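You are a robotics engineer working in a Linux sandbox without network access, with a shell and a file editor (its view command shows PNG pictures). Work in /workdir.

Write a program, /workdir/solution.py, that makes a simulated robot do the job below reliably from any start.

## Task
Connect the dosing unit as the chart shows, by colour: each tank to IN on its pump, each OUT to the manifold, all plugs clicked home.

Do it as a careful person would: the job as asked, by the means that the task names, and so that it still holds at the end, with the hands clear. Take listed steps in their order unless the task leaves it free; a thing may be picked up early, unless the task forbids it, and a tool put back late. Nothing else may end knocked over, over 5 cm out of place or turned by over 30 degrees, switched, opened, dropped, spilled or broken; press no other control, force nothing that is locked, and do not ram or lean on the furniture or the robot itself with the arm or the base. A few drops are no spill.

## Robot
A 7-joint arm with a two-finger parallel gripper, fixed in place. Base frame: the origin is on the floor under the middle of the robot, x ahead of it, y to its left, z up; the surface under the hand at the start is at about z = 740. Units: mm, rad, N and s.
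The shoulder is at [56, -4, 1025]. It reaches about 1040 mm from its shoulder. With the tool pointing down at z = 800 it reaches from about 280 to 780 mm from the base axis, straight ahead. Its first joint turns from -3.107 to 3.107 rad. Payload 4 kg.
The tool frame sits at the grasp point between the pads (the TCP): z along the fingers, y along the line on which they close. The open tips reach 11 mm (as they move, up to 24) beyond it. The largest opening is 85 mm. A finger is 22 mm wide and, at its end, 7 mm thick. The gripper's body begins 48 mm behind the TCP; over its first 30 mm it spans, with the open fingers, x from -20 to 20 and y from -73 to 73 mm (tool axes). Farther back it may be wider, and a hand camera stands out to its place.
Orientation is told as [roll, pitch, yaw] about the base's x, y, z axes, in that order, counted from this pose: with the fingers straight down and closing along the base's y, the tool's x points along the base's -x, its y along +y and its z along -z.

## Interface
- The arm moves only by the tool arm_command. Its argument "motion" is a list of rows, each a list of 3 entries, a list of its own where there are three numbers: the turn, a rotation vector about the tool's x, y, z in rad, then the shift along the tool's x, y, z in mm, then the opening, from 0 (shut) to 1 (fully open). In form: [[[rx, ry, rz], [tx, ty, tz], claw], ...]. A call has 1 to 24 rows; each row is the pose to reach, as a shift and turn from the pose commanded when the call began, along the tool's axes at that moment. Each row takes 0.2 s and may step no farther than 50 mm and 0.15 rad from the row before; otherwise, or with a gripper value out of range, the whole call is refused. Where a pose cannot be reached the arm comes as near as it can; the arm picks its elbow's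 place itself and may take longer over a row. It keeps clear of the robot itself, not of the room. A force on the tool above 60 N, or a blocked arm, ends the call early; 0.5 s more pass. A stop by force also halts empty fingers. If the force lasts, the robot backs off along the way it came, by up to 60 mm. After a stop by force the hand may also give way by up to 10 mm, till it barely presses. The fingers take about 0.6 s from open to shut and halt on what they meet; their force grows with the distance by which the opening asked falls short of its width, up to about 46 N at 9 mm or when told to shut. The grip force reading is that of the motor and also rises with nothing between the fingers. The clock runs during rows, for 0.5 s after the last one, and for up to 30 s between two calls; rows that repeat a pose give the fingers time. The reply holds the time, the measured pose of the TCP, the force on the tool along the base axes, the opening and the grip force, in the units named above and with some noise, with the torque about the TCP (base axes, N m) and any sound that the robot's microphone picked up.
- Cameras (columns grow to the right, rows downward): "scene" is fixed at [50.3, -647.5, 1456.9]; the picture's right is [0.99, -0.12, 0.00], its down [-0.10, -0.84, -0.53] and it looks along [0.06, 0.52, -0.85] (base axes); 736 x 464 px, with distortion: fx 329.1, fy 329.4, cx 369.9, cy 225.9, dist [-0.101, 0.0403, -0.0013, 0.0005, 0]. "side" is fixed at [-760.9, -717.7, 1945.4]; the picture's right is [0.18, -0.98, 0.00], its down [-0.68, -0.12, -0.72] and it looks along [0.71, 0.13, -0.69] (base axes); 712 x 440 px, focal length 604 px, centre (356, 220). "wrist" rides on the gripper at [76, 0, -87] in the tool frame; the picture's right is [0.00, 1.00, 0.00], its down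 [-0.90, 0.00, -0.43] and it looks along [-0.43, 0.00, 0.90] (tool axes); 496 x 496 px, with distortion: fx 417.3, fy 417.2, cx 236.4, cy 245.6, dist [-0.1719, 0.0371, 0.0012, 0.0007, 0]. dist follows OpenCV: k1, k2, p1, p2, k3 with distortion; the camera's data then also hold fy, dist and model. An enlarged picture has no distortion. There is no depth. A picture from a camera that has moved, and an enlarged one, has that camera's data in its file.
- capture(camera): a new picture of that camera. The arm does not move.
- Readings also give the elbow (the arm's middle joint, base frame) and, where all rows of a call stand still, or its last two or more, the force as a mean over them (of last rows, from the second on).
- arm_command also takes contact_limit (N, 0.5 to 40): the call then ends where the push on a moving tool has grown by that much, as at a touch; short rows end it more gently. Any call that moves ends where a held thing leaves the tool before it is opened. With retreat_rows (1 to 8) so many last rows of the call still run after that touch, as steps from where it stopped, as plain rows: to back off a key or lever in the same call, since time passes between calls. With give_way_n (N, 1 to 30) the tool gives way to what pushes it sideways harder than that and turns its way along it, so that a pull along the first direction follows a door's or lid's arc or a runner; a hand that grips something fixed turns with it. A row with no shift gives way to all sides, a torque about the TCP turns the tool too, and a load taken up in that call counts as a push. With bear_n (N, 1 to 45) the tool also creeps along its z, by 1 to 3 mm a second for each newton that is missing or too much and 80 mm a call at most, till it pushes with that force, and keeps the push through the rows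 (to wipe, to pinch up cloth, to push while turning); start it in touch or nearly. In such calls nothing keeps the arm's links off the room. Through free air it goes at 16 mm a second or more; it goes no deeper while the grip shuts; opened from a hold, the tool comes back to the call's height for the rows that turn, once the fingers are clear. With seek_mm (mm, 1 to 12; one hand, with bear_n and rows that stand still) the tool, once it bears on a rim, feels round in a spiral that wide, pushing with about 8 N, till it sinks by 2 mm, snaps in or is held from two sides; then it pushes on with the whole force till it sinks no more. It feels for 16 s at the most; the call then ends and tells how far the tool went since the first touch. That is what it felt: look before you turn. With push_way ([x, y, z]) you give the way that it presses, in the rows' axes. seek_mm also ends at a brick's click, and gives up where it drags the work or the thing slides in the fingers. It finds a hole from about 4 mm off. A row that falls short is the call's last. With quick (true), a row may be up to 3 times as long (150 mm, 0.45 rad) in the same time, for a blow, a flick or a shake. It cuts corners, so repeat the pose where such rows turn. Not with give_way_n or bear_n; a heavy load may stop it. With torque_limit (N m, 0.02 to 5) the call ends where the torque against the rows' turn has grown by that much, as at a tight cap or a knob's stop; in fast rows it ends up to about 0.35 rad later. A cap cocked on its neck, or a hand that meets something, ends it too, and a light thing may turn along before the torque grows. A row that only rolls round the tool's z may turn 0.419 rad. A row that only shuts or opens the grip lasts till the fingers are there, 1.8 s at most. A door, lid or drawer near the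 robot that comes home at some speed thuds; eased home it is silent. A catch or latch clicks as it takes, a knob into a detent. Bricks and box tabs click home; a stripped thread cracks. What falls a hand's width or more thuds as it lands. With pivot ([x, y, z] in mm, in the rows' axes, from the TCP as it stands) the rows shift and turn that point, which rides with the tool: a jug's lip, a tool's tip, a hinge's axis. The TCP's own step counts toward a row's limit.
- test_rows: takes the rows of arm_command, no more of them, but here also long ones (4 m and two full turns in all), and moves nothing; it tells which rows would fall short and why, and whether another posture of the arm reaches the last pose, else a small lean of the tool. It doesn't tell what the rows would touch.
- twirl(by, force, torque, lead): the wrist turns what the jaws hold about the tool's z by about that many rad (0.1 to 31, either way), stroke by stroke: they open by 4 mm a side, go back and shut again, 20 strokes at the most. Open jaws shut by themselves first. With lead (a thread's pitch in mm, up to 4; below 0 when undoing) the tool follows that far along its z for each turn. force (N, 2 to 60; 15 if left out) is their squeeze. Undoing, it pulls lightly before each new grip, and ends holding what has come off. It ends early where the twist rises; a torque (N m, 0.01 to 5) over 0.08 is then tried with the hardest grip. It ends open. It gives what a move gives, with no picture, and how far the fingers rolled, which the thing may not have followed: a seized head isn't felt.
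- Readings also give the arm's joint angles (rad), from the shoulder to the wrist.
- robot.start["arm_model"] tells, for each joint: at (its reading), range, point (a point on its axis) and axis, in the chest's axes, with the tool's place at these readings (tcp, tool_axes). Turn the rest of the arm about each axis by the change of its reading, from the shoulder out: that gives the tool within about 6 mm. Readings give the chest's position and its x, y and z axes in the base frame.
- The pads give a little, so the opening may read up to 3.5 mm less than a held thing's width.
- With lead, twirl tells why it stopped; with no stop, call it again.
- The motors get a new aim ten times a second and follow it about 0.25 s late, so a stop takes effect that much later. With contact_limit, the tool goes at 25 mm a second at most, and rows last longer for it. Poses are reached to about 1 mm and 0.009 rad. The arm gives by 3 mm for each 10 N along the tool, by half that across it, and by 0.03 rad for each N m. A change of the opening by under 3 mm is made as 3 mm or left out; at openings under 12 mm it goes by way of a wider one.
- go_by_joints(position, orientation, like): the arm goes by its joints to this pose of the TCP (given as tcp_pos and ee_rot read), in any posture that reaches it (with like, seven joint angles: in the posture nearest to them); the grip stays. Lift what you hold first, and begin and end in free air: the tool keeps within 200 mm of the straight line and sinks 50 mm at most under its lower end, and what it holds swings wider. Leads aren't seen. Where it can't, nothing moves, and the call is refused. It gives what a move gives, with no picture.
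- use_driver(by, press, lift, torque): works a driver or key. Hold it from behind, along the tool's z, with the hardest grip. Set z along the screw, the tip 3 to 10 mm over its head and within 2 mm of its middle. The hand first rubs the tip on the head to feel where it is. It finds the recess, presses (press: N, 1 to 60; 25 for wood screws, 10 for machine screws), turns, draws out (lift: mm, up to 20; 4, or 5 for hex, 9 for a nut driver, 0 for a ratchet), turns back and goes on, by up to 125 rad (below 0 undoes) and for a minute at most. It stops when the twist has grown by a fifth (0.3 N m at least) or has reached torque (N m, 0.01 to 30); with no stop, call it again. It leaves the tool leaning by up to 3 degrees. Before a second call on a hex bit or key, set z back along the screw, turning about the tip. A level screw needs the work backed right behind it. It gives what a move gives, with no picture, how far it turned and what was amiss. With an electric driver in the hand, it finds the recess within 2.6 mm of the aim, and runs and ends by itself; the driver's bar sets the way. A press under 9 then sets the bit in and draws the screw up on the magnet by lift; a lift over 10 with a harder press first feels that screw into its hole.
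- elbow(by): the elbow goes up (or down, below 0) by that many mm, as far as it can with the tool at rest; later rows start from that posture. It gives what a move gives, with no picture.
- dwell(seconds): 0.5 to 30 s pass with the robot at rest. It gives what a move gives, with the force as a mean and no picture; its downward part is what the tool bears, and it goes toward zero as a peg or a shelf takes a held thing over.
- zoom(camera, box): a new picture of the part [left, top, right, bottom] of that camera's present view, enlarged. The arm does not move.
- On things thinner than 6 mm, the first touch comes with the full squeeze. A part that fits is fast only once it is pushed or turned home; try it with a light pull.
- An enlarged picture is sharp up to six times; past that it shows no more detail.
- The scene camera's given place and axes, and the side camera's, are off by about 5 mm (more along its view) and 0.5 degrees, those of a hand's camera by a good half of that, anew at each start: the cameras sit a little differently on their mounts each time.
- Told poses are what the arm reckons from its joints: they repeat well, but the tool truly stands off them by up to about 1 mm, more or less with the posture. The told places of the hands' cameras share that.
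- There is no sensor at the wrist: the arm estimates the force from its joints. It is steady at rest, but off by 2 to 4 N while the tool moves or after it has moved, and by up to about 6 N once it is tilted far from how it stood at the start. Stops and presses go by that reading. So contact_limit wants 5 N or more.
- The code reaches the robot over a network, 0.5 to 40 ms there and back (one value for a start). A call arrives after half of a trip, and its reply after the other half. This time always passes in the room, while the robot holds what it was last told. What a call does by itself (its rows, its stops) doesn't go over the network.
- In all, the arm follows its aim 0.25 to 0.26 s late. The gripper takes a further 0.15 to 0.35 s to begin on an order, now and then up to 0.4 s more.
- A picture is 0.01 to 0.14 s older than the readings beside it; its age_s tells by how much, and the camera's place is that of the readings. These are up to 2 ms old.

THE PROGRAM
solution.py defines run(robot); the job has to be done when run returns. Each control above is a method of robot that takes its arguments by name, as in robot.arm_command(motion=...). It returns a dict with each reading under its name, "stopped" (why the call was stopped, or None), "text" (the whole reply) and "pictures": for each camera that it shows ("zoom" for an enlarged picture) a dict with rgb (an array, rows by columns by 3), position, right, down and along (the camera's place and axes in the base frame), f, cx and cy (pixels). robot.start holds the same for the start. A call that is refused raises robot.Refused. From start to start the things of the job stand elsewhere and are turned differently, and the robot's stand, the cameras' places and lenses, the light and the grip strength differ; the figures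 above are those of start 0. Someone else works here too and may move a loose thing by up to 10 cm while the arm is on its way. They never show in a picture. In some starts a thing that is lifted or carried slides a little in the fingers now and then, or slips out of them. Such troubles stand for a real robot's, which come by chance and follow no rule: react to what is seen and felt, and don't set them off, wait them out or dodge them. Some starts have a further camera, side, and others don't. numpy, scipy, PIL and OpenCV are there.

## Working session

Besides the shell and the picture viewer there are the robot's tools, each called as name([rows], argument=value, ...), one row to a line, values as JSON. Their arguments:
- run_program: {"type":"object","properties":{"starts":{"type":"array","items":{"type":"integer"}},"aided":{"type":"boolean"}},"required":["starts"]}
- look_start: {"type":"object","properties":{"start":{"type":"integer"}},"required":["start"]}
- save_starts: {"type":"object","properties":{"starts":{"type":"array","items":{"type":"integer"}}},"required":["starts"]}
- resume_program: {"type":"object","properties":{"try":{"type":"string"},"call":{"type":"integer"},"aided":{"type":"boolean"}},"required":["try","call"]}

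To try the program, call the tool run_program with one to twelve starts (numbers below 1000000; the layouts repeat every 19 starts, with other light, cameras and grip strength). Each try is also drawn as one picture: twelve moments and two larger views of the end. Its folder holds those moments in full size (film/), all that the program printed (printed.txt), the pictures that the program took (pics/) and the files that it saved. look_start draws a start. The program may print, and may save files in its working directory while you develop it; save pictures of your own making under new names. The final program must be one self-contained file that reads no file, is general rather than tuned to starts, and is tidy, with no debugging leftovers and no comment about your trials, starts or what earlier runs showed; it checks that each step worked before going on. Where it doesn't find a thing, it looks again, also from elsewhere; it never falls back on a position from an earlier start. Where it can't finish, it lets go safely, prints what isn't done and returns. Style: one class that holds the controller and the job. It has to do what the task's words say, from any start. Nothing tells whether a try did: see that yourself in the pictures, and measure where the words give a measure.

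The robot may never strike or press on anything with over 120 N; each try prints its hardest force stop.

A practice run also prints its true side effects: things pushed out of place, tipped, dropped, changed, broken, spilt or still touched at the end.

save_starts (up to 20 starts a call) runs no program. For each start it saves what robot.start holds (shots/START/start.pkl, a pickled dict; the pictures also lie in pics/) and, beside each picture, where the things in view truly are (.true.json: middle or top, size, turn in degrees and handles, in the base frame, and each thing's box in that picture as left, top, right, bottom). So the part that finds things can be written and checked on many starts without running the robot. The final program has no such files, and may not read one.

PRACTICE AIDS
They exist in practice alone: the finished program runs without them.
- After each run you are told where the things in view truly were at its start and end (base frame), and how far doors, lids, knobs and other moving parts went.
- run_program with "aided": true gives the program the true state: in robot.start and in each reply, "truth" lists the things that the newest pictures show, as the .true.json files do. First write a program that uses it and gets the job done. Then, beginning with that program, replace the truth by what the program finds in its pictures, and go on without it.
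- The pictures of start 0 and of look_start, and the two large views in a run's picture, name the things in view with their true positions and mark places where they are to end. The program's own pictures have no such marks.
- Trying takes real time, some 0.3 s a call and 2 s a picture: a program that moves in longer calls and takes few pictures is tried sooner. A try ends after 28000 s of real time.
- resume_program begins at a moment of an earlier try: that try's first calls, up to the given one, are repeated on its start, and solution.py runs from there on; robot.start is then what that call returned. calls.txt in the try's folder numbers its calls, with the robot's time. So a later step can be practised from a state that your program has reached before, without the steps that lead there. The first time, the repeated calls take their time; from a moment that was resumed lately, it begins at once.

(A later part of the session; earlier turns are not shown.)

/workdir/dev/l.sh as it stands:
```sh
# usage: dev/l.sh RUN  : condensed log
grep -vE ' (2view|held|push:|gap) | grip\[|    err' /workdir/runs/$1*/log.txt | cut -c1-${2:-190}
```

```bash
cd /workdir; cat src/e_job.py
```

```text
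    # ------------------------------------------------------------------ taking hold

    def grip_at(self, point, yaw, lean, width):
        """The grip whose lowest finger edge is at the bench, or level with a raised point's
        underside."""
        axes = hand_axes(yaw, lean)
        corner = np.append(point[:2], max(point[2] - GRIP_LOW, self.bench + 0.7))
        opening = BARREL_OPENING if width > 2 * HOSE_RADIUS else HOSE_OPENING
        place = corner - axes @ [FINGER_HALF * np.sign(lean), 0, self.tip_length(width)]
        return Grip(place, axes, opening, width)

    def plug_grip(self, plug):
        """The grip with which a plug can be put in. It dips with a plug that points down."""
        level = heading(plug.yaw)
        grip = self.grip_at(plug.centre - GRIP_BACK * level, plug.yaw, LEAN, 2 * BARREL_RADIUS)
        dip = cv2.Rodrigues(np.cross(level, plug.axis))[0]
        return replace(grip, place=plug.centre + dip @ (grip.place - plug.centre), axes=dip @ grip.axes)

    def crowding(self, grip, colour, picture, others):
        """The area, in square mm, that hoses and other plugs take of the fingers' way. Hoses of other
        colours count between the fingers too, as they may be raised and get caught there."""
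        tip = self.tip_length(grip.width)
        gaps = np.arange(grip.width / 2 + 3, grip.opening / 2 + FINGER_THICKNESS + 2, 1.5)
        shape = np.array([(x, side * y, tip) for x in np.arange(-15, 15.1, 1.5) for y in gaps for side in (-1, 1)])
        points = shape @ grip.axes.T + grip.place
        points = points[points[:, 2] < points[:, 2].min() + 12] * [1, 1, 0] + (self.bench + 5) * UP
        taken = sample(picture["any"], self.project(picture, points)) > 0.45
        for other in others:
            offsets = (points - other.centre)[:, :2]
            along = np.clip(offsets @ other.axis[:2], -BARREL_HALF - COLLAR_LENGTH, BARREL_HALF + NIPPLE_LENGTH)
            taken |= np.linalg.norm(offsets - np.outer(along, other.axis[:2]), axis=1) < COLLAR_RADIUS
        shape = np.array([(x, y, tip - back) for x in (-FINGER_HALF, 0, FINGER_HALF)
                          for y in np.linspace(-1, 1, 15) * (grip.opening / 2 + 3) for back in range(0, 41, 5)])
        foreign = np.delete(picture["tint"], colour, axis=0).max(0)
        caught = sample(foreign, self.project(picture, shape @ grip.axes.T + grip.place)) > 0.45
        return (taken.sum() + caught.sum()) * 1.5 ** 2

    def crossed_at(self, plug, picture, steps=20):
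        """How far behind a plug's tip the last hose lies that crosses over it or over the first
        part of its own hose; 0 if none does."""
        front = plug.centre + np.outer(np.arange(BARREL_HALF + NIPPLE_LENGTH, -24, -TRACE_STEP), plug.axis)
        pixels = self.project(picture, np.vstack([front, self.track(self.trace(picture, plug, steps))]))
        foreign = np.delete(picture["tint"], plug.colour, axis=0).max(0)
        over = sample(cv2.dilate(foreign, np.ones((2, 2))), pixels) > 0.5
        over &= sample(picture["tint"][plug.colour], pixels) < 0.4
        return TRACE_STEP * (np.flatnonzero(over).max(initial=-1) + 1)

    def take_hold(self, grip, leeway):
        """Lowers the open fingers till they touch, at most leeway too high, and shuts them."""
        self.slide(grip.place + 12 * UP, grip.axes, step=6, contact_limit=10)
        for _ in range(2):
            self.slide(grip.place - 4 * UP, grip.axes, step=1.5, contact_limit=7)
            rest = self.pose()[0][2] - grip.place[2]
            if rest < 2.5:
                break
        if rest > leeway:
            raise Trouble("the fingers came down on something")
        self.slide(grip.place + (rest + 1.0) * UP, grip.axes)
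        width = self.set_opening(0.0)
        if not grip.width - 3.5 < width < grip.width + 1.5:
            raise Trouble(f"the fingers shut to {width:.1f} mm instead of {grip.width:.0f} mm")

    def let_go(self, opening):
        """Opens the fingers and draws them back along their own line."""
        self.set_opening(opening)
        place, axes = self.aim
        self.slide(place - 35 * axes[:, 2] + 10 * UP, step=12)

    def lift_clear(self):
        """Raises the fingers over all hoses."""
        place = self.aim[0]
        if place[2] < self.bench + 110:
            self.slide(np.append(place[:2], self.bench + 115), step=20)

    def put_down(self):
        """After a setback: lays down what the fingers may hold, and lifts the hand."""
        self.aim = place, axes = self.pose()
        if self.opening == 0:
            _, out, height = self.to_unit(place + axes[:, 2] * self.tip_length(2 * BARREL_RADIUS))
            if self.state["grip_width"] > 3 and height > 15:
                self.slide(place + self.unit_axes[:, 1] * max(0.0, 90 - out), step=5, contact_limit=15)
                self.slide(self.aim[0] - (height - 9) * UP, step=5, contact_limit=8)
            self.let_go(RELEASE_OPENING)
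        self.shed()
        self.lift_clear()
        self.shed()

    # ------------------------------------------------------------------ putting a plug in

    @staticmethod
    def held_at(grip, plug):
        """A plug's middle and axis in the tool frame of a grip."""
        return grip.axes.T @ (plug.centre - grip.place), grip.axes.T @ plug.axis

    def pose_for(self, held, socket, out, up=0.0):
        """The hand's pose that holds the plug on the socket's axis, so far out from home and up."""
        centre, axis = held
        lean = np.clip(np.arctan2(axis[2], -axis[0]), LEAN - 0.12, LEAN + 0.15)
        axes = hand_axes(self.facing, lean)
        tip = centre + (BARREL_HALF + NIPPLE_LENGTH) * axis
        return socket.place + (NIPPLE_LENGTH - out) * self.inward + up * UP - axes @ tip, axes

    def transfer(self, plug, socket, pinned):
        """The hand's poses from a plug on the bench to just before its socket. A plug that lies
        under a hose is first drawn out backward."""
        grip = self.plug_grip(plug)
        held = self.held_at(grip, plug)
        freed = grip.place + 3 * UP - heading(plug.yaw) * (35.0 if pinned else 0.0)
        lifted = (freed + (CARRY_HEIGHT - BARREL_RADIUS) * UP
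                  + self.unit_axes[:, 1] * max(0.0, 70 - self.to_unit(plug.centre)[1]))
        return [(freed, grip.axes), (lifted, grip.axes),
                self.pose_for(held, socket, 60, CARRY_HEIGHT - SOCKET_HEIGHT), self.pose_for(held, socket, 42, 31)]

    def route(self, plug, socket, pinned=False):
        """The planned way that takes a plug from the bench into its socket, or None."""
        grip = self.plug_grip(plug)
        if not self.hand_fits(grip.place, grip.axes, grip.opening):
            return None
        return self.plan([(grip.place + APPROACH_HEIGHT * UP, grip.axes), *self.transfer(plug, socket, pinned),
                          self.pose_for(self.held_at(grip, plug), socket, 0)], pull=0.05)

    def carry(self, poses):
        """Takes what is held through the poses."""
        found = self.plan([self.aim] + poses, first=self.joints())
        if found is None:
            raise Trouble("found no way for the arm")
        self.follow(found[2], 8.0)

    def measure_held(self, held, colour):
        """Finds from a close picture how the plug lies in the fingers; None if it is not seen there
        or has slid too far."""
        self.settle()
        place, axes = self.pose()
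        centre, axis = place + axes @ held[0], axes @ held[1]
        picture = self.zoom_on(centre - 4 * axis, 32)
        side = axes[:, 1]
        top = np.cross(axis, side)

        def poses(values):
            return (centre + values[:, :3] @ [axis, top, side],
                    unit(axis + values[:, 3:] @ [top, side]))

        def score(values, progress):
            return (self.rear_match(picture, colour, *poses(values), 1.5 - 1.1 * progress)
                    - ((values / [40, 60, 12, 3, 0.3]) ** 2).sum(1))

        fits = np.array([self.maximise(score, [0, rise, 0, pitch, 0], [3, 2.5, 0.5, 0.08, 0.01], rounds=12)
                         for rise, pitch in ((0, 0), (-5, 0), (5, 0), (0, -0.2), (0, 0.2))])
        best = fits[[score(fits, 1.0).argmax()]]
        if score(best, 0.7)[0] < 0.4 or best[0, 0] < -6 or abs(best[0, 3]) > 0.22:
            return None
        centre, axis = poses(best)
        return axes.T @ (centre[0] - place), axes.T @ axis[0]

    def push(self, nose, home):
        """Pushes the plug straight on, ever harder and rocking it a little about its nose, till it
        clicks or sticks at the rim. Home is the hand's pose at the click. Tells whether one was heard,
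        and how far short of home the hand ended."""
        target, axes = home[0] + home[1] @ nose, home[1]
        heard, zero, trim = len(self.sounds), np.array(self.state["force"]), np.zeros(3)
        rocking = [ROCKING * [np.sin(a), 0, np.cos(a)] @ self.unit_axes.T for a in np.arange(8) * np.pi / 4]

        def out():
            place, facing = self.pose()
            return (target - place - facing @ nose) @ self.inward

        def pose(depth, force, tilt=np.zeros(3)):
            facing = cv2.Rodrigues(tilt)[0] @ axes
            return self.loaded((target - depth * self.inward - facing @ nose, facing), nose, force)

        self.drive([pose(depth, np.zeros(3)) for depth in np.linspace(out(), NIPPLE_LENGTH / 2, 8)])
        for force in PUSH_FORCES:
            before = out()
            depth, load = max(before - 1, -2), force * self.inward + trim
            self.drive([pose(depth, load, tilt) for tilt in rocking] + [pose(depth, load)] * 3)
            clicked = "snap" in " ".join(self.sounds[heard:])
            if clicked or (force > 12 and out() > max(before - 0.5, RIM_DEPTH)):
                break
            felt = self.state["force"] - zero
            trim += 0.5 * (felt - (felt @ self.inward) * self.inward)
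        self.drive([pose(out(), share * load) for share in (0.75, 0.5, 0.25, 0.0)])
        return clicked, out()

    def insert(self, nominal, socket):
        """Brings the held plug into the socket, trying beside the aim if it meets the rim. Tells
        whether it went in."""
        for miss in ((0, 0), (0, 0), (0, 2), (0, -2), (2, 0), (-2, 0)):
            held = self.measure_held(nominal, socket.colour)
            if held is None:
                break
            place, axes = self.pose_for(held, socket, 0)
            place = place + self.unit_axes[:, [0, 2]] @ miss
            self.slide(place - (NIPPLE_LENGTH + 16) * self.inward, axes, step=10)
            self.slide(place - (NIPPLE_LENGTH + 5) * self.inward, axes, step=4)
            nose = held[0] + (BARREL_HALF + 0.7 * NIPPLE_LENGTH) * held[1]
            clicked, short = self.push(nose, (place, axes))
            gap = None if clicked or short > RIM_DEPTH else self.seat_gap(socket)
            if clicked or (gap is not None and gap < RIM_DEPTH):
                return True
            self.withdraw(held, socket)
        return False

    def withdraw(self, held, socket):
        """Draws the held plug back to where it waits before its socket."""
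        self.slide(self.aim[0] - 16 * self.inward, step=4)
        self.slide(*self.pose_for(held, socket, 42, 31), step=10)

    def connect(self, plug, socket, picture, route):
        """Takes a plug from the bench and puts it into the socket."""
        _, joints, way = route
        self.setbacks.append(plug.centre)
        self.set_opening(BARREL_OPENING)
        self.travel(*way[0][0], joints[0])
        self.settle()
        seen = self.fit_plug(plug, [picture, self.look()], 2.5)
        if seen.score < 0.5 or np.linalg.norm((seen.centre - plug.centre)[:2]) > 8:
            raise Trouble("a plug is no longer where it was seen")
        if seen.axis[2] > -0.26:
            seen.axis = heading(seen.yaw)
        grip = self.plug_grip(seen)
        if self.clearance(self.hand_points(grip.opening) @ grip.axes.T + grip.place) < 0:
            raise Trouble("there is no room for the hand at a plug")
        self.slide(grip.place + 50 * UP, grip.axes)
        self.take_hold(grip, 3.5)
        freed, *poses = self.transfer(seen, socket, self.crossed_at(plug, picture) > 0)
        self.slide(self.aim[0] + freed[0] - grip.place, step=10)
        self.carry(poses)
        self.doubtful.append(socket)
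        if not self.insert(self.held_at(grip, seen), socket):
            self.carry([poses[1], poses[0], (grip.place + 20 * UP, grip.axes)])
            raise Trouble(f"the plug would not go into {socket}")
        self.let_go(BARREL_OPENING + 3)
        self.settle()
        gap = self.seat_gap(socket)
        self.lift_clear()
        if gap is not None and gap < SEAT_TOLERANCE:
            socket.filled = socket.home = True
            self.doubtful.remove(socket)
            self.setbacks.clear()

    def take_at(self, socket, grip):
        """Takes hold of the plug that sits in a socket; tells whether the fingers met it."""
        near = grip.place - 70 * grip.axes[:, 2]
        found = self.plan([(place, grip.axes) for place in (near, grip.place, grip.place + 12 * self.inward)],
                          pull=0.05)
        if found is None:
            raise Trouble(f"{socket} is out of reach")
        self.set_opening(grip.opening)
        self.travel(near, grip.axes, found[1][0])
        self.slide(grip.place, grip.axes, step=5, contact_limit=10)
        return self.set_opening(0.0) > grip.width - 4

    def press_home(self, socket, gap):
        """Takes a plug that is not quite home by its collar and presses on the back of its barrel."""
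        axes = hand_axes(self.facing, LEAN)
        corner = np.array([-FINGER_HALF, 0, self.tip_length(2 * COLLAR_RADIUS)])
        place = socket.place - (2 * BARREL_HALF + gap + 2) * self.inward + UP - axes @ corner
        if self.take_at(socket, Grip(place, axes, BARREL_OPENING, 2 * COLLAR_RADIUS)):
            self.push(corner + axes.T @ self.inward * (2 * BARREL_HALF + 0.7 * NIPPLE_LENGTH),
                      (place + (gap + 2) * self.inward, axes))

    def reseat(self, socket, gap):
        """Takes a plug that hangs or is jammed in its socket by its barrel and puts it in anew."""
        plug = self.seated_plug(socket, gap)
        grip = self.plug_grip(plug)
        if self.take_at(socket, grip):
            held = self.held_at(grip, plug)
            self.withdraw(held, socket)
            if not self.insert(held, socket):
                raise Trouble(f"the plug would not go into {socket}")

    def check_socket(self):
        """Looks at the nearest doubtful socket: is a plug in it, and home? If it is not, sees to that."""
        here = self.to_unit(self.pose()[0])[0]
        socket = min(self.doubtful, key=lambda s: abs(self.to_unit(s.place)[0] - here))
        socket.filled = True
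        gap = self.seat_gap(socket) if self.faces(socket) else None
        for turned, steep in ((0.0, 0.75), (0.3, 0.55), (-0.3, 0.9)):
            if gap is None:
                with suppress(Trouble):
                    self.look_at(socket.place, [(3 * abs(side - turned) + 3 * abs(slope - steep) + distance / 500,
                                                 self.facing + side, slope, distance, 0.05)
                                                for side in (0, -0.3, 0.3) for slope in (0.55, 0.75, 0.9)
                                                for distance in (230, 270)])
                    gap = self.seat_gap(socket)
        socket.filled, socket.home = gap is not None, gap is not None and gap < SEAT_TOLERANCE
        if socket.filled and not socket.home and socket.presses < 5:
            socket.presses += 1
            if gap > RIM_DEPTH or (socket.presses == 3 and gap > RIM_DEPTH / 2):
                self.reseat(socket, gap)
            else:
                self.press_home(socket, gap)
            self.let_go(BARREL_OPENING)
            self.lift_clear()
        else:
            self.doubtful = [other for other in self.doubtful if other is not socket]

    def faces(self, socket):
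        """Whether the camera now has a good close view of a plug in this socket."""
        camera = self.present_camera()
        sight = socket.place - 30 * self.inward - camera["position"]
        return (self.opening == FULL_OPENING and np.linalg.norm(sight) < 300
                and 0.45 < unit(sight) @ self.inward < 0.85 and abs(unit(sight) @ camera["right"]) < 0.24
                and abs(unit(sight) @ camera["down"]) < 0.35)
```

```bash
cd /workdir; cat src/f_lay.py src/g_job.py src/z_run.py
```

```text
    # ------------------------------------------------------------------ moving hoses on the bench

    @staticmethod
    def outline(plug):
        """Points along a plug, its hose, and the loose plug at its other end."""
        ends = [end for end in (plug, plug.mate) if isinstance(end, Plug)]
        return np.vstack([end.centre + np.outer(np.arange(-24, 29, 4), end.axis) for end in ends] + [plug.hose])

    @staticmethod
    def laid_out(link, centres, yaws):
        """Points along laid hoses for a link, whose inner plugs have these places and headings."""
        shape = resting_hose(np.arange(-50, HOSE_LENGTH + 51, 15), link.side)[0] * [1, SPLAY, 1]
        return centres[..., None, :] + np.einsum("...ij,kj->...ki", turn(2, yaws), shape)

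    def free_room(self, leaving, pictures, link=None):
        """A map of the distance to the nearest hose, or to the ground under those that come before a given
        link. What lies at the points that are leaving does not count."""
        points = self.map_points()
        taken, nearest = np.zeros(MAP_SHAPE, np.uint8), np.full(MAP_SHAPE, np.inf)
        for picture in pictures:
            away = np.linalg.norm((points - self.camera(picture)[0])[..., :2], axis=-1)
            better = self.shows(picture, points) & (away < nearest)
            nearest[better] = away[better]
            taken[better] = sample(picture["any"], self.project(picture, points[better])) > 0.45
        for cell in self.map_cells(leaving):
            cv2.circle(taken, np.round(cell).astype(int).tolist(), int(12 / MAP_CELL), 0, -1)
        if link:
            taken[self.under_arcs(points, link)] = 1
        return cv2.distanceTransform(1 - taken, cv2.DIST_L2, 5) * MAP_CELL

    def under_arcs(self, points, before=None):
        """Whether the points lie between the unit and a hose that is connected, or that will be
        before the given link is."""
        along, out, _ = np.moveaxis(self.to_unit(points), -1, 0)
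        inside = np.zeros(along.shape, bool)
        for i, link in enumerate(self.links):
            if link.ends_in == 2 or before in self.links[i + 1:]:
                a, b = self.to_unit(np.array([link.inner.place, link.outer.place]))[:, 0]
                bulge = 0.42 * np.sqrt(max(HOSE_LENGTH ** 2 - (b - a) ** 2, 1.0))
                inside |= np.hypot((2 * along - a - b) / (b - a), np.maximum(0, out - 38) / bulge) < 1
        return inside

    def on_table(self, points):
        """How far inside the bench's edges, and the unit's face, the points lie."""
        along, out, _ = np.moveaxis(self.to_unit(points), -1, 0)
        return np.minimum(self.middle + BENCH_BEYOND - np.abs(along - self.middle),
                          np.minimum(out, BENCH_DEPTH - out))

    def out_of_lane(self, points, link):
        """How far the farthest of the points (last but one axis) lies outside a link's lane."""
        along, out, _ = np.moveaxis(self.to_unit(points), -1, 0)
        along = link.side * (along - self.middle)
        across = along + np.tan(LANE_SLANT) * (out - 105)
        return np.max([link.lane[0] - across, across - link.lane[1], 10 - along, 0 * along], axis=(0, -1))

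    def cramped(self, centres, yaws):
        """A cost for plugs that lie where the leaning hand comes near the limits of its reach."""
        wrists = centres + (self.lengths[2] + 24) * heading(yaws + np.pi, np.pi / 2 - LEAN)
        span = np.linalg.norm(wrists - self.shoulder, axis=-1)
        return (np.maximum(0, 300 - span) + np.maximum(0, span + 70 - self.lengths[:2].sum())) / 15

    def reluctance(self, points):
        """A cost for points near which something has been tried in vain."""
        return sum(0.8 * (np.linalg.norm((points - place)[..., :2], axis=-1) < 14) for place in self.setbacks)

    def pose_grid(self, alongs, outs, turns):
        """All combinations of places on the bench and headings, as points and yaws."""
        along, out, yaw = (grid.ravel() for grid in np.meshgrid(alongs, outs, self.facing + np.radians(turns)))
        return (np.column_stack([along, out, np.full(len(out), BARREL_RADIUS)]) @ self.unit_axes.T
                + np.append(self.origin, self.bench)), yaw

    def best_spots(self, socket, centres, yaws, cost):
        """The few best of these plug poses that differ and from which the socket can be reached."""
        cost = cost + self.cramped(centres, yaws) + self.reluctance(centres)
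        spots = []
        for i in np.argsort(cost)[:300]:
            spot = Plug(socket.colour, centres[i], heading(yaws[i]), -cost[i])
            if (all(np.linalg.norm(spot.centre - s.centre) > 25 or abs(spot.yaw - s.yaw) > 0.3 for s in spots)
                    and self.route(spot, socket)):
                spots.append(spot)
                if len(spots) == 5:
                    break
        return spots

    def berth_spots(self, link, room):
        """Poses for the inner plug of a link's hose, with room for the whole hose in its berth."""
        along, out, _ = self.to_unit(link.berth.centre)
        centres, yaws = self.pose_grid(along + np.arange(-60, 61, 10), out + np.arange(-30, 31, 10),
                                       -link.side * np.arange(5, 56, 10))
        shapes = self.laid_out(link, centres, yaws)
        gaps = sample(room, self.map_cells(shapes))
        reach = np.abs(self.to_unit(shapes)[..., 0] - self.middle).max(1)
        cost = (np.maximum(0, 36 - gaps.min(1)) / 10 + (gaps < 10).sum(1) / 4
                + np.maximum(0, 35 - self.on_table(shapes).min(1)) / 5
                + np.maximum(0, reach + 100 - self.middle - BENCH_BEYOND) / 10 + self.out_of_lane(shapes, link) / 15
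                + np.linalg.norm(centres - link.berth.centre, axis=1) / 60 + np.abs(wrap(yaws - link.berth.yaw)))
        return self.best_spots(link.inner, centres, yaws, cost)

    def plug_spots(self, plug, link, socket, pictures, springy):
        """Poses with room for the fingers to which a plug can be moved. A hose that is plugged in at the
        other end springs back toward its resting shape, so they then lie near that end; for a springy
        one so near that it is laid over the connected hoses."""
        leaving = self.outline(replace(plug, mate=None, hose=plug.hose[:len(plug.hose) // 2]))
        room = self.free_room(leaving, pictures, None if springy else link)
        side = link.side if socket is link.outer or link.ends_in == 0 else -link.side
        if link.ends_in:
            rest = self.from_unit(self.to_unit(plug.mate.place)[0] + side * HOSE_WIDTH, 50, BARREL_RADIUS)
            alongs, reach = self.to_unit(rest)[0] + side * np.arange(-30, 211, 10), 45 if springy else 130
        else:
            rest = plug.centre
            alongs, reach = self.to_unit(rest)[0] + np.arange(-120, 121, 10), 40
        centres, yaws = self.pose_grid(alongs, np.arange(60, 271, 10), -side * np.arange(-15, 91, 15))
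        line = centres[:, None] + heading(yaws)[:, None] * [[-30], [-12], [0], [20]]
        gaps = (sample(room, self.map_cells(line)) + [12, 0, 4, 14]).min(1)
        stretch = np.linalg.norm(centres - rest, axis=1)
        natural = self.facing - side * (0.25 + stretch / 200) if link.ends_in else link.berth.yaw
        cost = (np.maximum(0, 50 - gaps) / 12 + np.maximum(0, 27 - gaps) / 2 + np.maximum(0, stretch - reach) / 25
                + np.linalg.norm(centres - plug.centre, axis=1) / 200 + 2 * wrap(yaws - natural) ** 2)
        return self.best_spots(socket, centres, yaws, cost)

    def spare_grips(self, holds, colour, others, picture):
        """Grips at the holds as (cost, hold, grip), the best first."""
        grips = []
        for hold in holds:
            if (self.on_table(hold.point) < 12
                    or sample(picture["tint"][colour], self.project(picture, hold.point[None])) < 0.4):
                continue
            for facing in (hold.yaw, hold.yaw + np.pi):
                for lean in (0.0, 0.35, -0.35):
                    grip = self.grip_at(hold.point, facing, lean, hold.width)
                    if (self.hand_fits(grip.place, grip.axes, grip.opening)
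                            and np.isfinite(self.postures(grip.place, grip.axes)[1]).any()):
                        crowding = min(self.crowding(grip, colour, picture, others), 100)
                        grips.append((hold.drawback + abs(lean) + 0.1 * abs(wrap(facing - self.facing))
                                      + 2 * self.under_arcs(hold.point) + self.reluctance(hold.point)
                                      + crowding / (20 if hold.width > BARREL_RADIUS else 12), hold, grip))
        return sorted(grips, key=lambda option: option[0])[:25]

    @staticmethod
    def hose_hold(hose, index, drawback):
        """A hold on a traced hose, heading toward the plug that the trace began at."""
        way = hose[index - 2] - hose[index + 2]
        return Hold(hose[index], np.arctan2(way[1], way[0]), index * TRACE_STEP, 2 * HOSE_RADIUS, drawback)

    @staticmethod
    def landing(hold, grip, centre, yaw, side):
        """The hand's pose when the held hose rests with its plug at this place and heading, and its other
        end on that side."""
        (resting,), (resting_yaw,) = resting_hose(np.array([hold.length]), side)
        swivel = turn(2, yaw + resting_yaw - hold.yaw)
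        return ((centre + turn(2, yaw) @ resting) * [1, 1, 0] + swivel @ (grip.place - hold.point * [1, 1, 0]),
                swivel @ grip.axes)

    def drags(self, plug, side, spots, others, picture):
        """Ways to move a plug to one of the spots, holding its barrel or its hose, whose other end
        belongs on that side; as (cost, point, grip, poses). A curl in the hose is unwound. From under
        another hose the plug is first drawn out backward or, as a tight bend would leave a kink in a
        half connected hose, swept out wide."""
        hose = self.track(self.trace(picture, plug, 40))
        crossing = max(self.crossed_at(plug, picture, 30), loop_at(plug.hose))
        unwinding = bend(plug.hose) - np.pi * side
        anchored = isinstance(plug.mate, Socket)
        anchor = (self.seated_plug(plug.mate) if anchored else plug.mate).tail
        wide = Plug(plug.colour, self.from_unit(self.to_unit(anchor)[0] - side * 235, 225, BARREL_RADIUS),
                    heading(self.facing + side * 1.5))
        holds = [Hold(plug.tail - length * plug.axis, plug.yaw, length, 2 * BARREL_RADIUS, 0.0)
                 for length in (-15, -21, -27, -33)]
        holds += [self.hose_hold(hose, i, 0.6 + i / 7) for i in range(3, len(hose) - 2)]
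        for hold in holds:
            hold.drawback += 7 * (hold.length + PLUG_LENGTH < crossing + 10)

        def pose_at(spot, hold, grip):
            angle = unwinding + wrap(spot.yaw - plug.yaw - unwinding)
            angle = np.clip(angle if abs(angle) < 4.2 else wrap(angle), -2.6, 2.6)
            return self.landing(hold, grip, spot.centre, plug.yaw + angle, side)

        for cost, hold, grip in self.spare_grips(holds, plug.colour, others, picture):
            behind, offset = hold.length + PLUG_LENGTH, grip.place - hold.point
            freeing = 0 < crossing <= behind - 10
            freed, facing = grip.place - freeing * (crossing + 25) * heading(hold.yaw), grip.axes
            if anchored and freeing:
                freed, facing = pose_at(wide, hold, grip)
            rise = (60 + 0.4 * behind) * UP
            for spot in spots:
                drop, axes = pose_at(spot, hold, grip)
                way = [tethered(place - offset, anchor, HOSE_LENGTH - hold.length - 50) + offset
                       for place in (freed + 3 * UP, freed + rise, drop + rise, drop)]
                yield (cost - spot.score + np.linalg.norm(way[-1] - drop) / 20, hold.point, grip,
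                       list(zip(way, (facing, facing, axes, axes))))

    def lifts(self, plug, link, spots, others, picture):
        """Ways to lift a loose hose by its middle, so that both plugs hang, and to lay it down with
        this plug on one of the spots; as (cost, point, grip, poses). The hand comes down on an arc
        round the plugs, which keeps the hose stretched."""
        hose, middle = plug.hose, len(plug.hose) // 2
        holds = [self.hose_hold(hose, i, abs(i - middle) / 5) for i in range(3, len(hose) - 3)]
        ahead = (plug.centre + plug.mate.centre) / 2 - hose[middle]
        buried = self.under_arcs(self.outline(plug)).any()
        for cost, hold, grip in self.spare_grips(holds, plug.colour, others, picture):
            offset = hold.length - middle * TRACE_STEP
            hold = replace(hold, length=HOSE_LENGTH / 2 + np.clip(offset, -70, 70))
            hang = HANGING_LENGTH + abs(offset)
            first = grip.place + (20 * UP - 70 * unit(ahead) if buried else 0.1 * ahead + 0.35 * hang * UP)
            top = grip.place + (0.0 if buried else 0.6) * ahead + (hang + 60) * UP
            for spot in spots:
                drop, axes = self.landing(hold, grip, spot.centre, spot.yaw, link.side)
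                way = [drop + reach * HANGING_LENGTH * spot.axis + height * hang * UP
                       for reach, height in ((1.04, 1.25), (0.98, 0.98), (0.55, 0.84), (0.17, 0.5))]
                yield (cost - spot.score, hold.point, grip,
                       [(first, grip.axes), self.stretched(top, grip.axes),
                        *(self.stretched(place, axes) for place in way), (drop, axes)])

    def shift(self, options):
        """Carries out the best feasible one of the ways to move a hose."""
        for _, point, grip, poses in sorted(options, key=lambda option: option[0])[:80]:
            drop, axes = poses[-1]
            poses = [(grip.place + APPROACH_HEIGHT * UP, grip.axes), *poses[:-1], (drop + 15 * UP, axes)]
            found = self.hand_fits(drop, axes, grip.opening) and self.plan(poses, pull=0.05)
            if found and all(self.hand_fits(*pose, grip.opening) for pose, _ in found[2]):
                break
        else:
            raise Trouble("found no way to move a hose")
        self.setbacks.append(point)
        self.set_opening(grip.opening)
        self.travel(*poses[0], found[1][0])
        self.slide(grip.place + 50 * UP, grip.axes)
        self.take_hold(grip, 8.0)
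        raised = (self.aim[0][2] - grip.place[2]) * UP
        for place, facing in poses[1:3]:
            self.pull(place + raised, facing)
        self.carry(poses[3:4])
        self.settle(3.0)
        self.carry(poses[4:])
        self.slide(drop + raised, step=2, contact_limit=7)
        self.let_go(RELEASE_OPENING)
        self.lift_clear()

    # ------------------------------------------------------------------ the job

    def plan_links(self):
        """Orders the links from the middle of the unit outward and gives each hose a lane on the
        bench, beyond those before it. So no plug comes to lie under a connected hose."""
        def offset(socket):
            return self.to_unit(socket.place)[0] - self.middle

        pairs = sorted(((s, s.partner) for s in self.sockets if s.role in ("IN", "OUT")),
                       key=lambda pair: abs(offset(pair[0]) + offset(pair[1])))
        for i, (inner, outer) in enumerate(pairs):
            side, begin, innermost = np.sign(offset(outer)), FIRST_LANE + i * LANE_WIDTH / 2, i < 2
            lane = (-np.inf if innermost else begin, begin + LANE_WIDTH if i + 2 < len(pairs) else np.inf)
            place = self.from_unit(self.middle + side * (begin + 20), 80 if innermost else 105, BARREL_RADIUS)
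            yaw = self.facing - side * LANE_SLANT * (1.0 if i else 0.5)
            self.links.append(Link(inner, outer, side, lane, Plug(inner.colour, place, heading(yaw))))

    @staticmethod
    def inner_end(plug, link):
        """The plug of a loose hose from which it bends toward the link's side."""
        return plug if link.side * bend(plug.hose[15:-15]) > 0 else plug.mate

    def lane_of(self, plug, links):
        """The index of the link in whose lane a loose hose lies, else -1. The more often a hose was laid
        there, the less exactly it has to."""
        outline = self.outline(plug)
        fits = [(link.inner.colour != plug.colour, self.out_of_lane(outline, link), k) for k, link in enumerate(links)
                if self.out_of_lane(outline, link) < 20 + 45 * link.moves ** 0.5
                and (link.moves > 2 or not self.under_arcs(outline, link).any())]
        return min(fits)[2] if fits and self.on_table(outline).min() > -70 else -1

    def burden(self, lower, upper):
        """A cost for lifting a hose from under another, which is carried along if it lies near the hold."""
        points = lower.covered[cdist(lower.covered, self.outline(upper)).min(1) < 8]
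        return 4 * (cdist(points, [lower.hose[len(lower.hose) // 2]]) < 80).any() + 0.6 * (len(points) > 0)

    def next_move(self, hoses, links):
        """The first move, as (hose, link), of the best way to get the hoses into their lanes, none under
        a later one; None if they are there. It avoids lifting a hose from under another or laying it on
        one, if need be by parking one in the wrong lane. A hose is given by one of its plugs."""
        burdens = [[0 if upper is lower else self.burden(lower, upper) for upper in hoses] for lower in hoses]
        places = [self.lane_of(hose, links) for hose in hoses]
        homes = [k if k >= 0 and links[k].inner.colour == hose.colour and k not in places[:i] else -1
                 for i, (hose, k) in enumerate(zip(hoses, places))]
        homes = [-1 if any(burdens[i][j] and later > k and links[k].moves + links[later].moves < 5
                           for j, later in enumerate(homes)) else k for i, k in enumerate(homes)]
        blocks = [[5 * (place == k if place >= 0 else
                        cdist(self.outline(hose), self.laid_out(link, link.berth.centre, link.berth.yaw)).min() < 20)
                   for hose, place in zip(hoses, places)] for k, link in enumerate(links)]
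        wanted = sum(min(sum(hose.colour == c for hose in hoses), sum(link.inner.colour == c for link in links))
                     for c in range(len(COLOURS)))
        queue, done = [(0.0, (-1,) * len(hoses), ())], set()
        while queue:
            cost, moved, first = heapq.heappop(queue)
            if moved in done:
                continue
            done.add(moved)
            lanes = [home if lane < 0 else lane for lane, home in zip(moved, homes)]
            if sum(lane >= 0 and links[lane].inner.colour == hose.colour for hose, lane in zip(hoses, lanes)) == wanted:
                return (hoses[first[0]], links[first[1]]) if first else None
            free = set(range(len(links))) - set(lanes)
            for i, hose in enumerate(hoses):
                lying = [j for j, lane in enumerate(moved) if lane < 0 and j != i]
                effort = 1 + (moved[i] < 0) * (sum(burdens[i][j] for j in lying) + 2 * self.reluctance(hose.hose.mean(0)))
                for k in free | ({homes[i]} - {-1} if moved[i] < 0 else set()):
                    if moved[i] >= 0 or k != places[i] or links[k].inner.colour == hose.colour:
                        step = (effort + sum(blocks[k][j] for j in lying) + 0.2 * (k + 2 in free)
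                                + np.linalg.norm(hose.centre - links[k].berth.centre) / 5000)
                        heapq.heappush(queue, (cost + step, (*moved[:i], k, *moved[i + 1:]), first or (i, k)))
        return None

    def berth(self, plug, link, plugs, pictures):
        """Lays a loose hose into a link's lane."""
        plug = self.inner_end(plug, link)
        self.setbacks.append(plug.hose.mean(0))
        self.expected.append(link.berth.centre)
        spots = self.berth_spots(link, self.free_room(self.outline(plug), pictures, link))
        from_middle = np.abs(np.linspace(-1, 1, len(plug.hose))) + (self.on_table(plug.hose) < 0)
        picture = self.look_down(plug.hose[from_middle.argmin()], 360)
        self.shift(self.lifts(plug, link, spots, [p for p in plugs if p not in (plug, plug.mate)], picture))
        link.moves += 1
        del self.setbacks[-2:]

    def put_in(self, plug, link, socket, pictures):
        """Puts a plug into its socket, or first moves it to where it can be taken."""
        plug, others, picture = self.inspect(plug)
        crossing = self.crossed_at(plug, picture)
        crowding = self.crowding(self.plug_grip(plug), plug.colour, picture, others)
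        route = (crowding <= 8 + 15 * (link.misses + link.ends_in) and plug.score > 0 and crossing < 25
                 and self.reluctance(plug.centre) < 1.5 + 0.3 * link.misses and self.route(plug, socket, crossing > 0))
        if route:
            self.connect(plug, socket, picture, route)
            link.misses = 0
        else:
            link.misses += 1
            springy = link.ends_in > 0 and (crossing >= 25 or link.misses % 3 == 0)
            spots = self.plug_spots(plug, link, socket, pictures + [picture], springy)
            self.shift(self.drags(plug, link.side if socket is link.inner else -link.side, spots, others, picture))

    def begin_link(self):
        """With no hose half connected: moves a hose to its lane or, once all lie there, goes on with
        the first plug of the next link."""
        waiting = [link for link in self.links if link.ends_in == 0]
        plugs, pictures = self.survey(lambda seen: sum(p.hose is not None for p in seen) >= 2 * len(waiting))
        hoses = [plug for i, plug in enumerate(plugs) if isinstance(plug.mate, Plug) and plug.mate not in plugs[:i]]
        move = self.next_move(hoses, waiting)
        if move:
            return self.berth(*move, plugs, pictures)
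        ready = [(hose, link) for k, link in enumerate(waiting) for hose in hoses
                 if hose.colour == link.inner.colour and self.lane_of(hose, waiting) == k]
        if not ready:
            raise Trouble("found no plug to go on with")
        hose, link = ready[0]
        if link.misses % 3 == 2 or (link.moves < 5 and loop_at(hose.hose)):
            link.misses += 1
            return self.berth(hose, link, plugs, pictures)
        self.put_in(self.inner_end(hose, link), link, link.inner, pictures)

    def finish_link(self, link):
        """Goes on with the second plug of a link."""
        filled = link.inner if link.inner.filled else link.outer
        plugs, pictures = self.survey(lambda seen: any(plug.mate is filled for plug in seen),
                                      0.6 * filled.partner.place + 0.4 * filled.place)
        plug = next((plug for plug in plugs if plug.mate is filled), None)
        if plug is None:
            raise Trouble(f"lost sight of the hose from {filled}")
        self.put_in(plug, link, filled.partner, pictures)

    def advance(self):
        """Takes one step of the job; tells whether there was one left."""
        if any("pop" in sound for sound in self.sounds):
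            self.sounds.clear()
            self.doubtful += [socket for socket in self.sockets if socket.filled]
        begun = [link for link in self.links if link.ends_in == 1]
        if not self.links:
            self.calibrate(self.find_sockets())
            self.plan_links()
        elif self.doubtful:
            self.check_socket()
        elif begun:
            self.checked = False
            self.finish_link(begun[0])
        elif any(link.ends_in == 0 for link in self.links):
            self.checked = False
            self.begin_link()
        elif not self.checked:
            self.doubtful, self.checked = list(self.sockets), True
        else:
            return False
        return True

    def run(self):
        failures = 0
        for _ in range(MOST_STEPS):
            try:
                if not self.advance():
                    break
                failures = 0
            except (Trouble, self.robot.Refused) as trouble:
                print(f"Trying again: {trouble}.")
                failures += 1
                with suppress(Trouble, self.robot.Refused):
                    self.put_down()
                if failures == MOST_FAILURES:
                    break
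        if not self.links:
            print("Nothing is connected: the sockets were not found.")
            return
        with suppress(Trouble, self.robot.Refused):
            self.look_down(self.from_unit(self.middle, 150, 0), 500)
        missing = [str(socket) for socket in self.sockets if not socket.home]
        print(f"Not clicked home: {', '.join(missing)}." if missing else "All twelve plugs are home.")


def run(robot):
    DosingJob(robot).run()
```

```bash
cd /workdir; sh dev/l.sh 035_start108 170 | cut -c1-260 | tail -90
```

```text
#569 t1460 connect g[242, 75, 8]/26°>108 s0.96 green IN
    #606 survey 1p: b58/174 b157/70 g196/134S y358/45* y387/58*
    #609 inspect g[195, 134, 8]/62°>S s0.95 crowd 326 crossed 80
#610 t1534 plug_spots g[195, 134, 8]/62°>S s0.95 link green IN green tank
    spots g[306, 80, 8]/29° s-1.89 g[306, 90, 8]/59° s-2.33
    #630 survey 1p: b106/179 b144/62 g299/82S y364/50* y384/63*
    #633 inspect g[299, 82, 8]/34°>S s0.97 crowd 0 crossed 0
#634 t1590 connect g[299, 82, 8]/34°>S s0.97 green tank
    #683 survey 5p: y-200/200 y-128/131 b105/179* b143/62* y364/51* y383/64* b658/84 b750/139 g896/127 g946/165
#684 t1670 berth b[106, 179, 8]/73°>143 s0.97 link blue IN
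    to b[112, 95, 8]/24° s-0.23
    #724 survey 5p: y-200/199 y-128/130 b32/135 b155/86 y364/50* y383/62* b658/84 b751/139 g896/127 g946/165
    #727 inspect y[364, 51, 8]/15°>383 s0.82 crowd 252 crossed 130
#728 t1786 plug_spots y[364, 51, 8]/15°>383 s0.82 link yellow OUT yellow OUT
    spots y[484, 120, 8]/-45° s-5.44 y[484, 90, 8]/-14° s-5.90
    #761 survey 5p: y-201/199 y-128/130 b32/136 b154/86 y325/115* y465/105* b658/84 b751/139 g896/127 g947/165
#762 t1890 berth y[325, 115, 8]/26°>465 s0.90 link yellow OUT
    to y[496, 70, 8]/-34° s-1.63
    #801 survey 5p: y-201/199 y-128/130 b32/136 b154/86 y437/62 y466/50 b659/84 b751/139 g896/127 g946/165
#802 t2001 berth y[437, 62, 8]/-1°>466 s0.91 link yellow OUT
    to y[496, 70, 8]/-34° s-1.61
    #839 survey 5p: y-201/199 y-128/130 b32/136 b154/86 y607/146 y618/233 b661/83* b751/139* g896/127 g947/165
    #844 inspect y[607, 147, 8]/-57°>618 s0.94 crowd 178 crossed 0
#845 t2125 plug_spots y[607, 147, 8]/-57°>618 s0.94 link yellow OUT yellow OUT
    spots y[577, 120, 8]/-29° s-0.24 y[597, 100, 8]/-29° s-0.61
    #872 survey 4p: y-201/199 y-128/130 b32/136 b154/86 y577/118 y625/211 b661/83* b750/139* g896/127 g947/165
    #877 inspect y[624, 212, 8]/-79°>577 s0.94 crowd 9 crossed 0
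#878 t2228 connect y[624, 212, 8]/-79°>577 s0.94 yellow OUT
    #929 survey 6p: b33/136 y89/-70?* b155/86 y172/420?S y299/151* y419/91* y425/-59?* b661/83 b750/139 g895/127 g946/166
    #932 inspect y[172, 421, 8]/157°>S s0.00 crowd 0 crossed 0
#933 t2328 plug_spots y[172, 421, 8]/157°>S s0.00 link yellow OUT yellow manifold
    spots y[465, 160, 8]/-59° s-2.03 y[495, 150, 8]/-59° s-2.16
Trying again: found no way to move a hose.
#933 t2328 put_down 
    #952 survey 6p: b32/136 y132/399?S b154/87 y219/-39?* y419/91* b661/84 b750/139 g896/127 g946/165
    #955 inspect y[133, 400, 8]/146°>S s0.00 crowd 0 crossed 160
#956 t2364 plug_spots y[133, 400, 8]/146°>S s0.00 link yellow OUT yellow manifold
    spots y[385, 60, 8]/-45° s-3.32 y[385, 60, 8]/-14° s-3.59
Trying again: found no way to move a hose.
#956 t2364 put_down 
    #975 survey 6p: y-197/205? y-127/131 b32/136 y56/-45?* b154/87 y227/-47?* y305/151* y420/91* y484/-44?S b661/84 b750/139 g895/127 g946/166
    #978 inspect y[484, -44, 8]/-7°>S s0.00 crowd 920 crossed 160
#979 t2405 plug_spots y[484, -44, 8]/-7°>S s0.00 link yellow OUT yellow manifold
    spots y[385, 60, 8]/-29° s-1.19 y[385, 60, 8]/0° s-2.02
Trying again: the fingers came down on something.
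#989 t2429 put_down 
    #1011 survey 6p: y-196/200? y-128/130 b32/135 b154/86 y424/-49?* y435/95* y482/-61?S b661/83 b750/139 g895/127 g946/166
    #1014 inspect y[483, -62, 8]/-18°>S s0.00 crowd 578 crossed 160
#1015 t2496 plug_spots y[483, -62, 8]/-18°>S s0.00 link yellow OUT yellow manifold
    spots y[405, 60, 8]/-29° s-1.04 y[395, 60, 8]/0° s-1.27
Trying again: the fingers came down on something.
#1021 t2507 put_down 
    #1039 survey 6p: b32/136 b154/86 y421/-42?* y435/95* y443/-62?S b661/83 b750/139 g896/127 g946/165
    #1042 inspect y[443, -63, 8]/15°>S s0.00 crowd 0 crossed 160
#1043 t2566 plug_spots y[443, -63, 8]/15°>S s0.00 link yellow OUT yellow manifold
    spots y[405, 60, 8]/-29° s-0.83 y[395, 60, 8]/0° s-0.93
Trying again: found no way to move a hose.
#1043 t2566 put_down 
    #1062 survey 6p: b37/141? y51/183?S b155/86 y278/429?* y434/95* b661/83 b751/139 g896/127 g946/165
    #1065 inspect y[51, 183, 8]/80°>S s0.00 crowd 232 crossed 160
#1066 t2634 plug_spots y[51, 183, 8]/80°>S s0.00 link yellow OUT yellow manifold
    spots y[385, 60, 8]/-29° s-2.57 y[385, 60, 8]/0° s-3.52
Trying again: found no way to move a hose.
#1066 t2634 put_down 
    #1085 survey 6p: b32/136 y48/223?S b154/86 y225/426?* y435/95* b661/83 b750/139 g896/127 g946/165
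    #1088 inspect y[49, 224, 8]/91°>S s0.00 crowd 99 crossed 160
#1089 t2694 plug_spots y[49, 224, 8]/91°>S s0.00 link yellow OUT yellow manifold
    spots y[385, 60, 8]/-29° s-2.66 y[385, 60, 8]/0° s-3.63
Trying again: found no way to move a hose.
#1089 t2694 put_down 
    #1108 survey 6p: b32/136 b154/86 y329/-160?* y435/95* y476/-68?S b661/83 b750/139 g896/127 g947/165
    #1113 inspect y[476, -68, 8]/-8°>S s0.00 crowd 808 crossed 160
#1114 t2748 plug_spots y[476, -68, 8]/-8°>S s0.00 link yellow OUT yellow manifold
    spots y[405, 60, 8]/-14° s-1.16 y[385, 60, 8]/-45° s-1.28
Trying again: found no way to move a hose.
#1114 t2748 put_down 
    #1133 survey 6p: b32/136 y74/320?S b155/86 y435/95* y460/-55?* b661/83 b750/139 g895/127 g946/165
    #1136 inspect y[74, 320, 8]/117°>S s0.00 crowd 0 crossed 160
#1137 t2796 plug_spots y[74, 320, 8]/117°>S s0.00 link yellow OUT yellow manifold
    spots y[385, 60, 8]/-29° s-2.84 y[385, 60, 8]/0° s-3.85
Trying again: found no way to move a hose.
#1137 t2796 put_down 
    #1156 survey 6p: b32/136 b154/86 y434/95* y447/-89?* y477/-67?S b661/83 b751/139 g895/127 g946/165
    #1159 inspect y[478, -68, 8]/-7°>S s0.00 crowd 767 crossed 160
#1160 t2858 plug_spots y[478, -68, 8]/-7°>S s0.00 link yellow OUT yellow manifold
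    spots y[405, 60, 8]/-14° s-1.16 y[385, 60, 8]/-45° s-1.28
Trying again: found no way to move a hose.
#1160 t2858 put_down 
Not clicked home: yellow tank, yellow IN, yellow manifold, blue tank, blue IN, blue OUT, blue manifold, green OUT, green manifold.
END t2864 cpu 359 filled 3 home 3
```

```bash
cd /workdir; cat dev/v.py; ls runs/035_start108/pics | awk -F_ '{print $1}' | tr '\n' ' ' | fold -w 200 | tail -5; grep -n -E "capture|zoom" runs/035_start108/calls.txt | awk '{print $1}' | cut -d: -f2 | tr '\n' ' ' | fold -w 200
```

```text
# usage: v.py run cols scale call...  : pictures of those calls (nearest earlier picture)
import sys; sys.path.insert(0,'/workdir/dev')
from off import *
run=sys.argv[1] if os.path.isdir(sys.argv[1]) else glob.glob('/workdir/runs/'+sys.argv[1]+'*')[0]
bc=bycall(run); ims=[]; labs=[]
for a in sys.argv[4:]:
    c=max(k for k in bc if k<=int(a)); im=loadpic(bc[c])['rgb']; ims.append(cv2.resize(im,(496,496))); labs.append(str(c))
mont(ims,int(sys.argv[2]),labels=labs,scale=float(sys.argv[3]))
1 291 294 294 297 297 301 301 328 328 331 331 335 335 338 338 341 341 369 369 372 372 376 376 379 379 382 382 411 411 414 414 417 417 420 420 423 423 426 426 451 451 454 454 457 457 461 461 464 464 46
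7 467 490 490 493 493 496 496 499 499 502 502 506 506 528 528 531 531 534 534 538 538 541 541 544 544 567 567 570 570 573 573 576 576 579 579 582 582 606 606 609 609 612 612 615 615 619 619 622 622 62
9 629 641 641 654 654 661 661 664 664 685 685 688 688 694 694 707 707 720 720 727 727 730 730 733 733 736 736 739 739 742 742 769 769 772 772 775 775 778 778 781 781 784 784 807 807 810 810 813 813 81
7 817 820 820 823 823 848 848 851 851 854 854 858 858 861 861 864 864 887 887 890 890 893 893 896 896 900 900 905 905 924 924 927 927 930 930 933 933 939 939 943 943 956 956 968 968 976 976 979 979 98
2 982 985 985 988 988 991 991 994 994 999 999 3 6 9 14 17 20 27 33 37 40 43 46 49 52 55 58 80 83 86 89 92 95 98 121 124 127 130 133 136 139 168 171 174 177 203 206 209 212 215 218 221 224 249 252 255 258 261 287 290 293 296 299 326 329 332 335 33
8 365 368 371 374 377 380 404 407 410 413 416 419 441 444 447 450 453 456 478 481 484 487 490 493 515 518 521 524 527 530 553 556 559 562 565 568 575 587 600 606 609 630 633 639 651 664 671 674 677 68
0 683 686 712 715 718 721 724 727 749 752 755 758 761 764 789 792 795 798 801 804 827 830 833 836 839 844 863 866 869 872 877 881 894 906 914 917 920 923 926 929 932 937 940 943 946 949 952 955 960 96
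3 966 969 972 975 978 996 999 1002 1005 1008 1011 1014 1024 1027 1030 1033 1036 1039 1042 1047 1050 1053 1056 1059 1062 1065 1070 1073 1076 1079 1082 1085 1088 1093 1096 1099 1102 1105 1108 1113 1118 
1121 1124 1127 1130 1133 1136 1141 1144 1147 1150 1153 1156 1159 1164 
```

```bash
cd /workdir; python3 dev/v.py 035_start108 4 0.95 749 752 792 830 844 877 914 917 920 923 926 929
```

```text
(no output)
```

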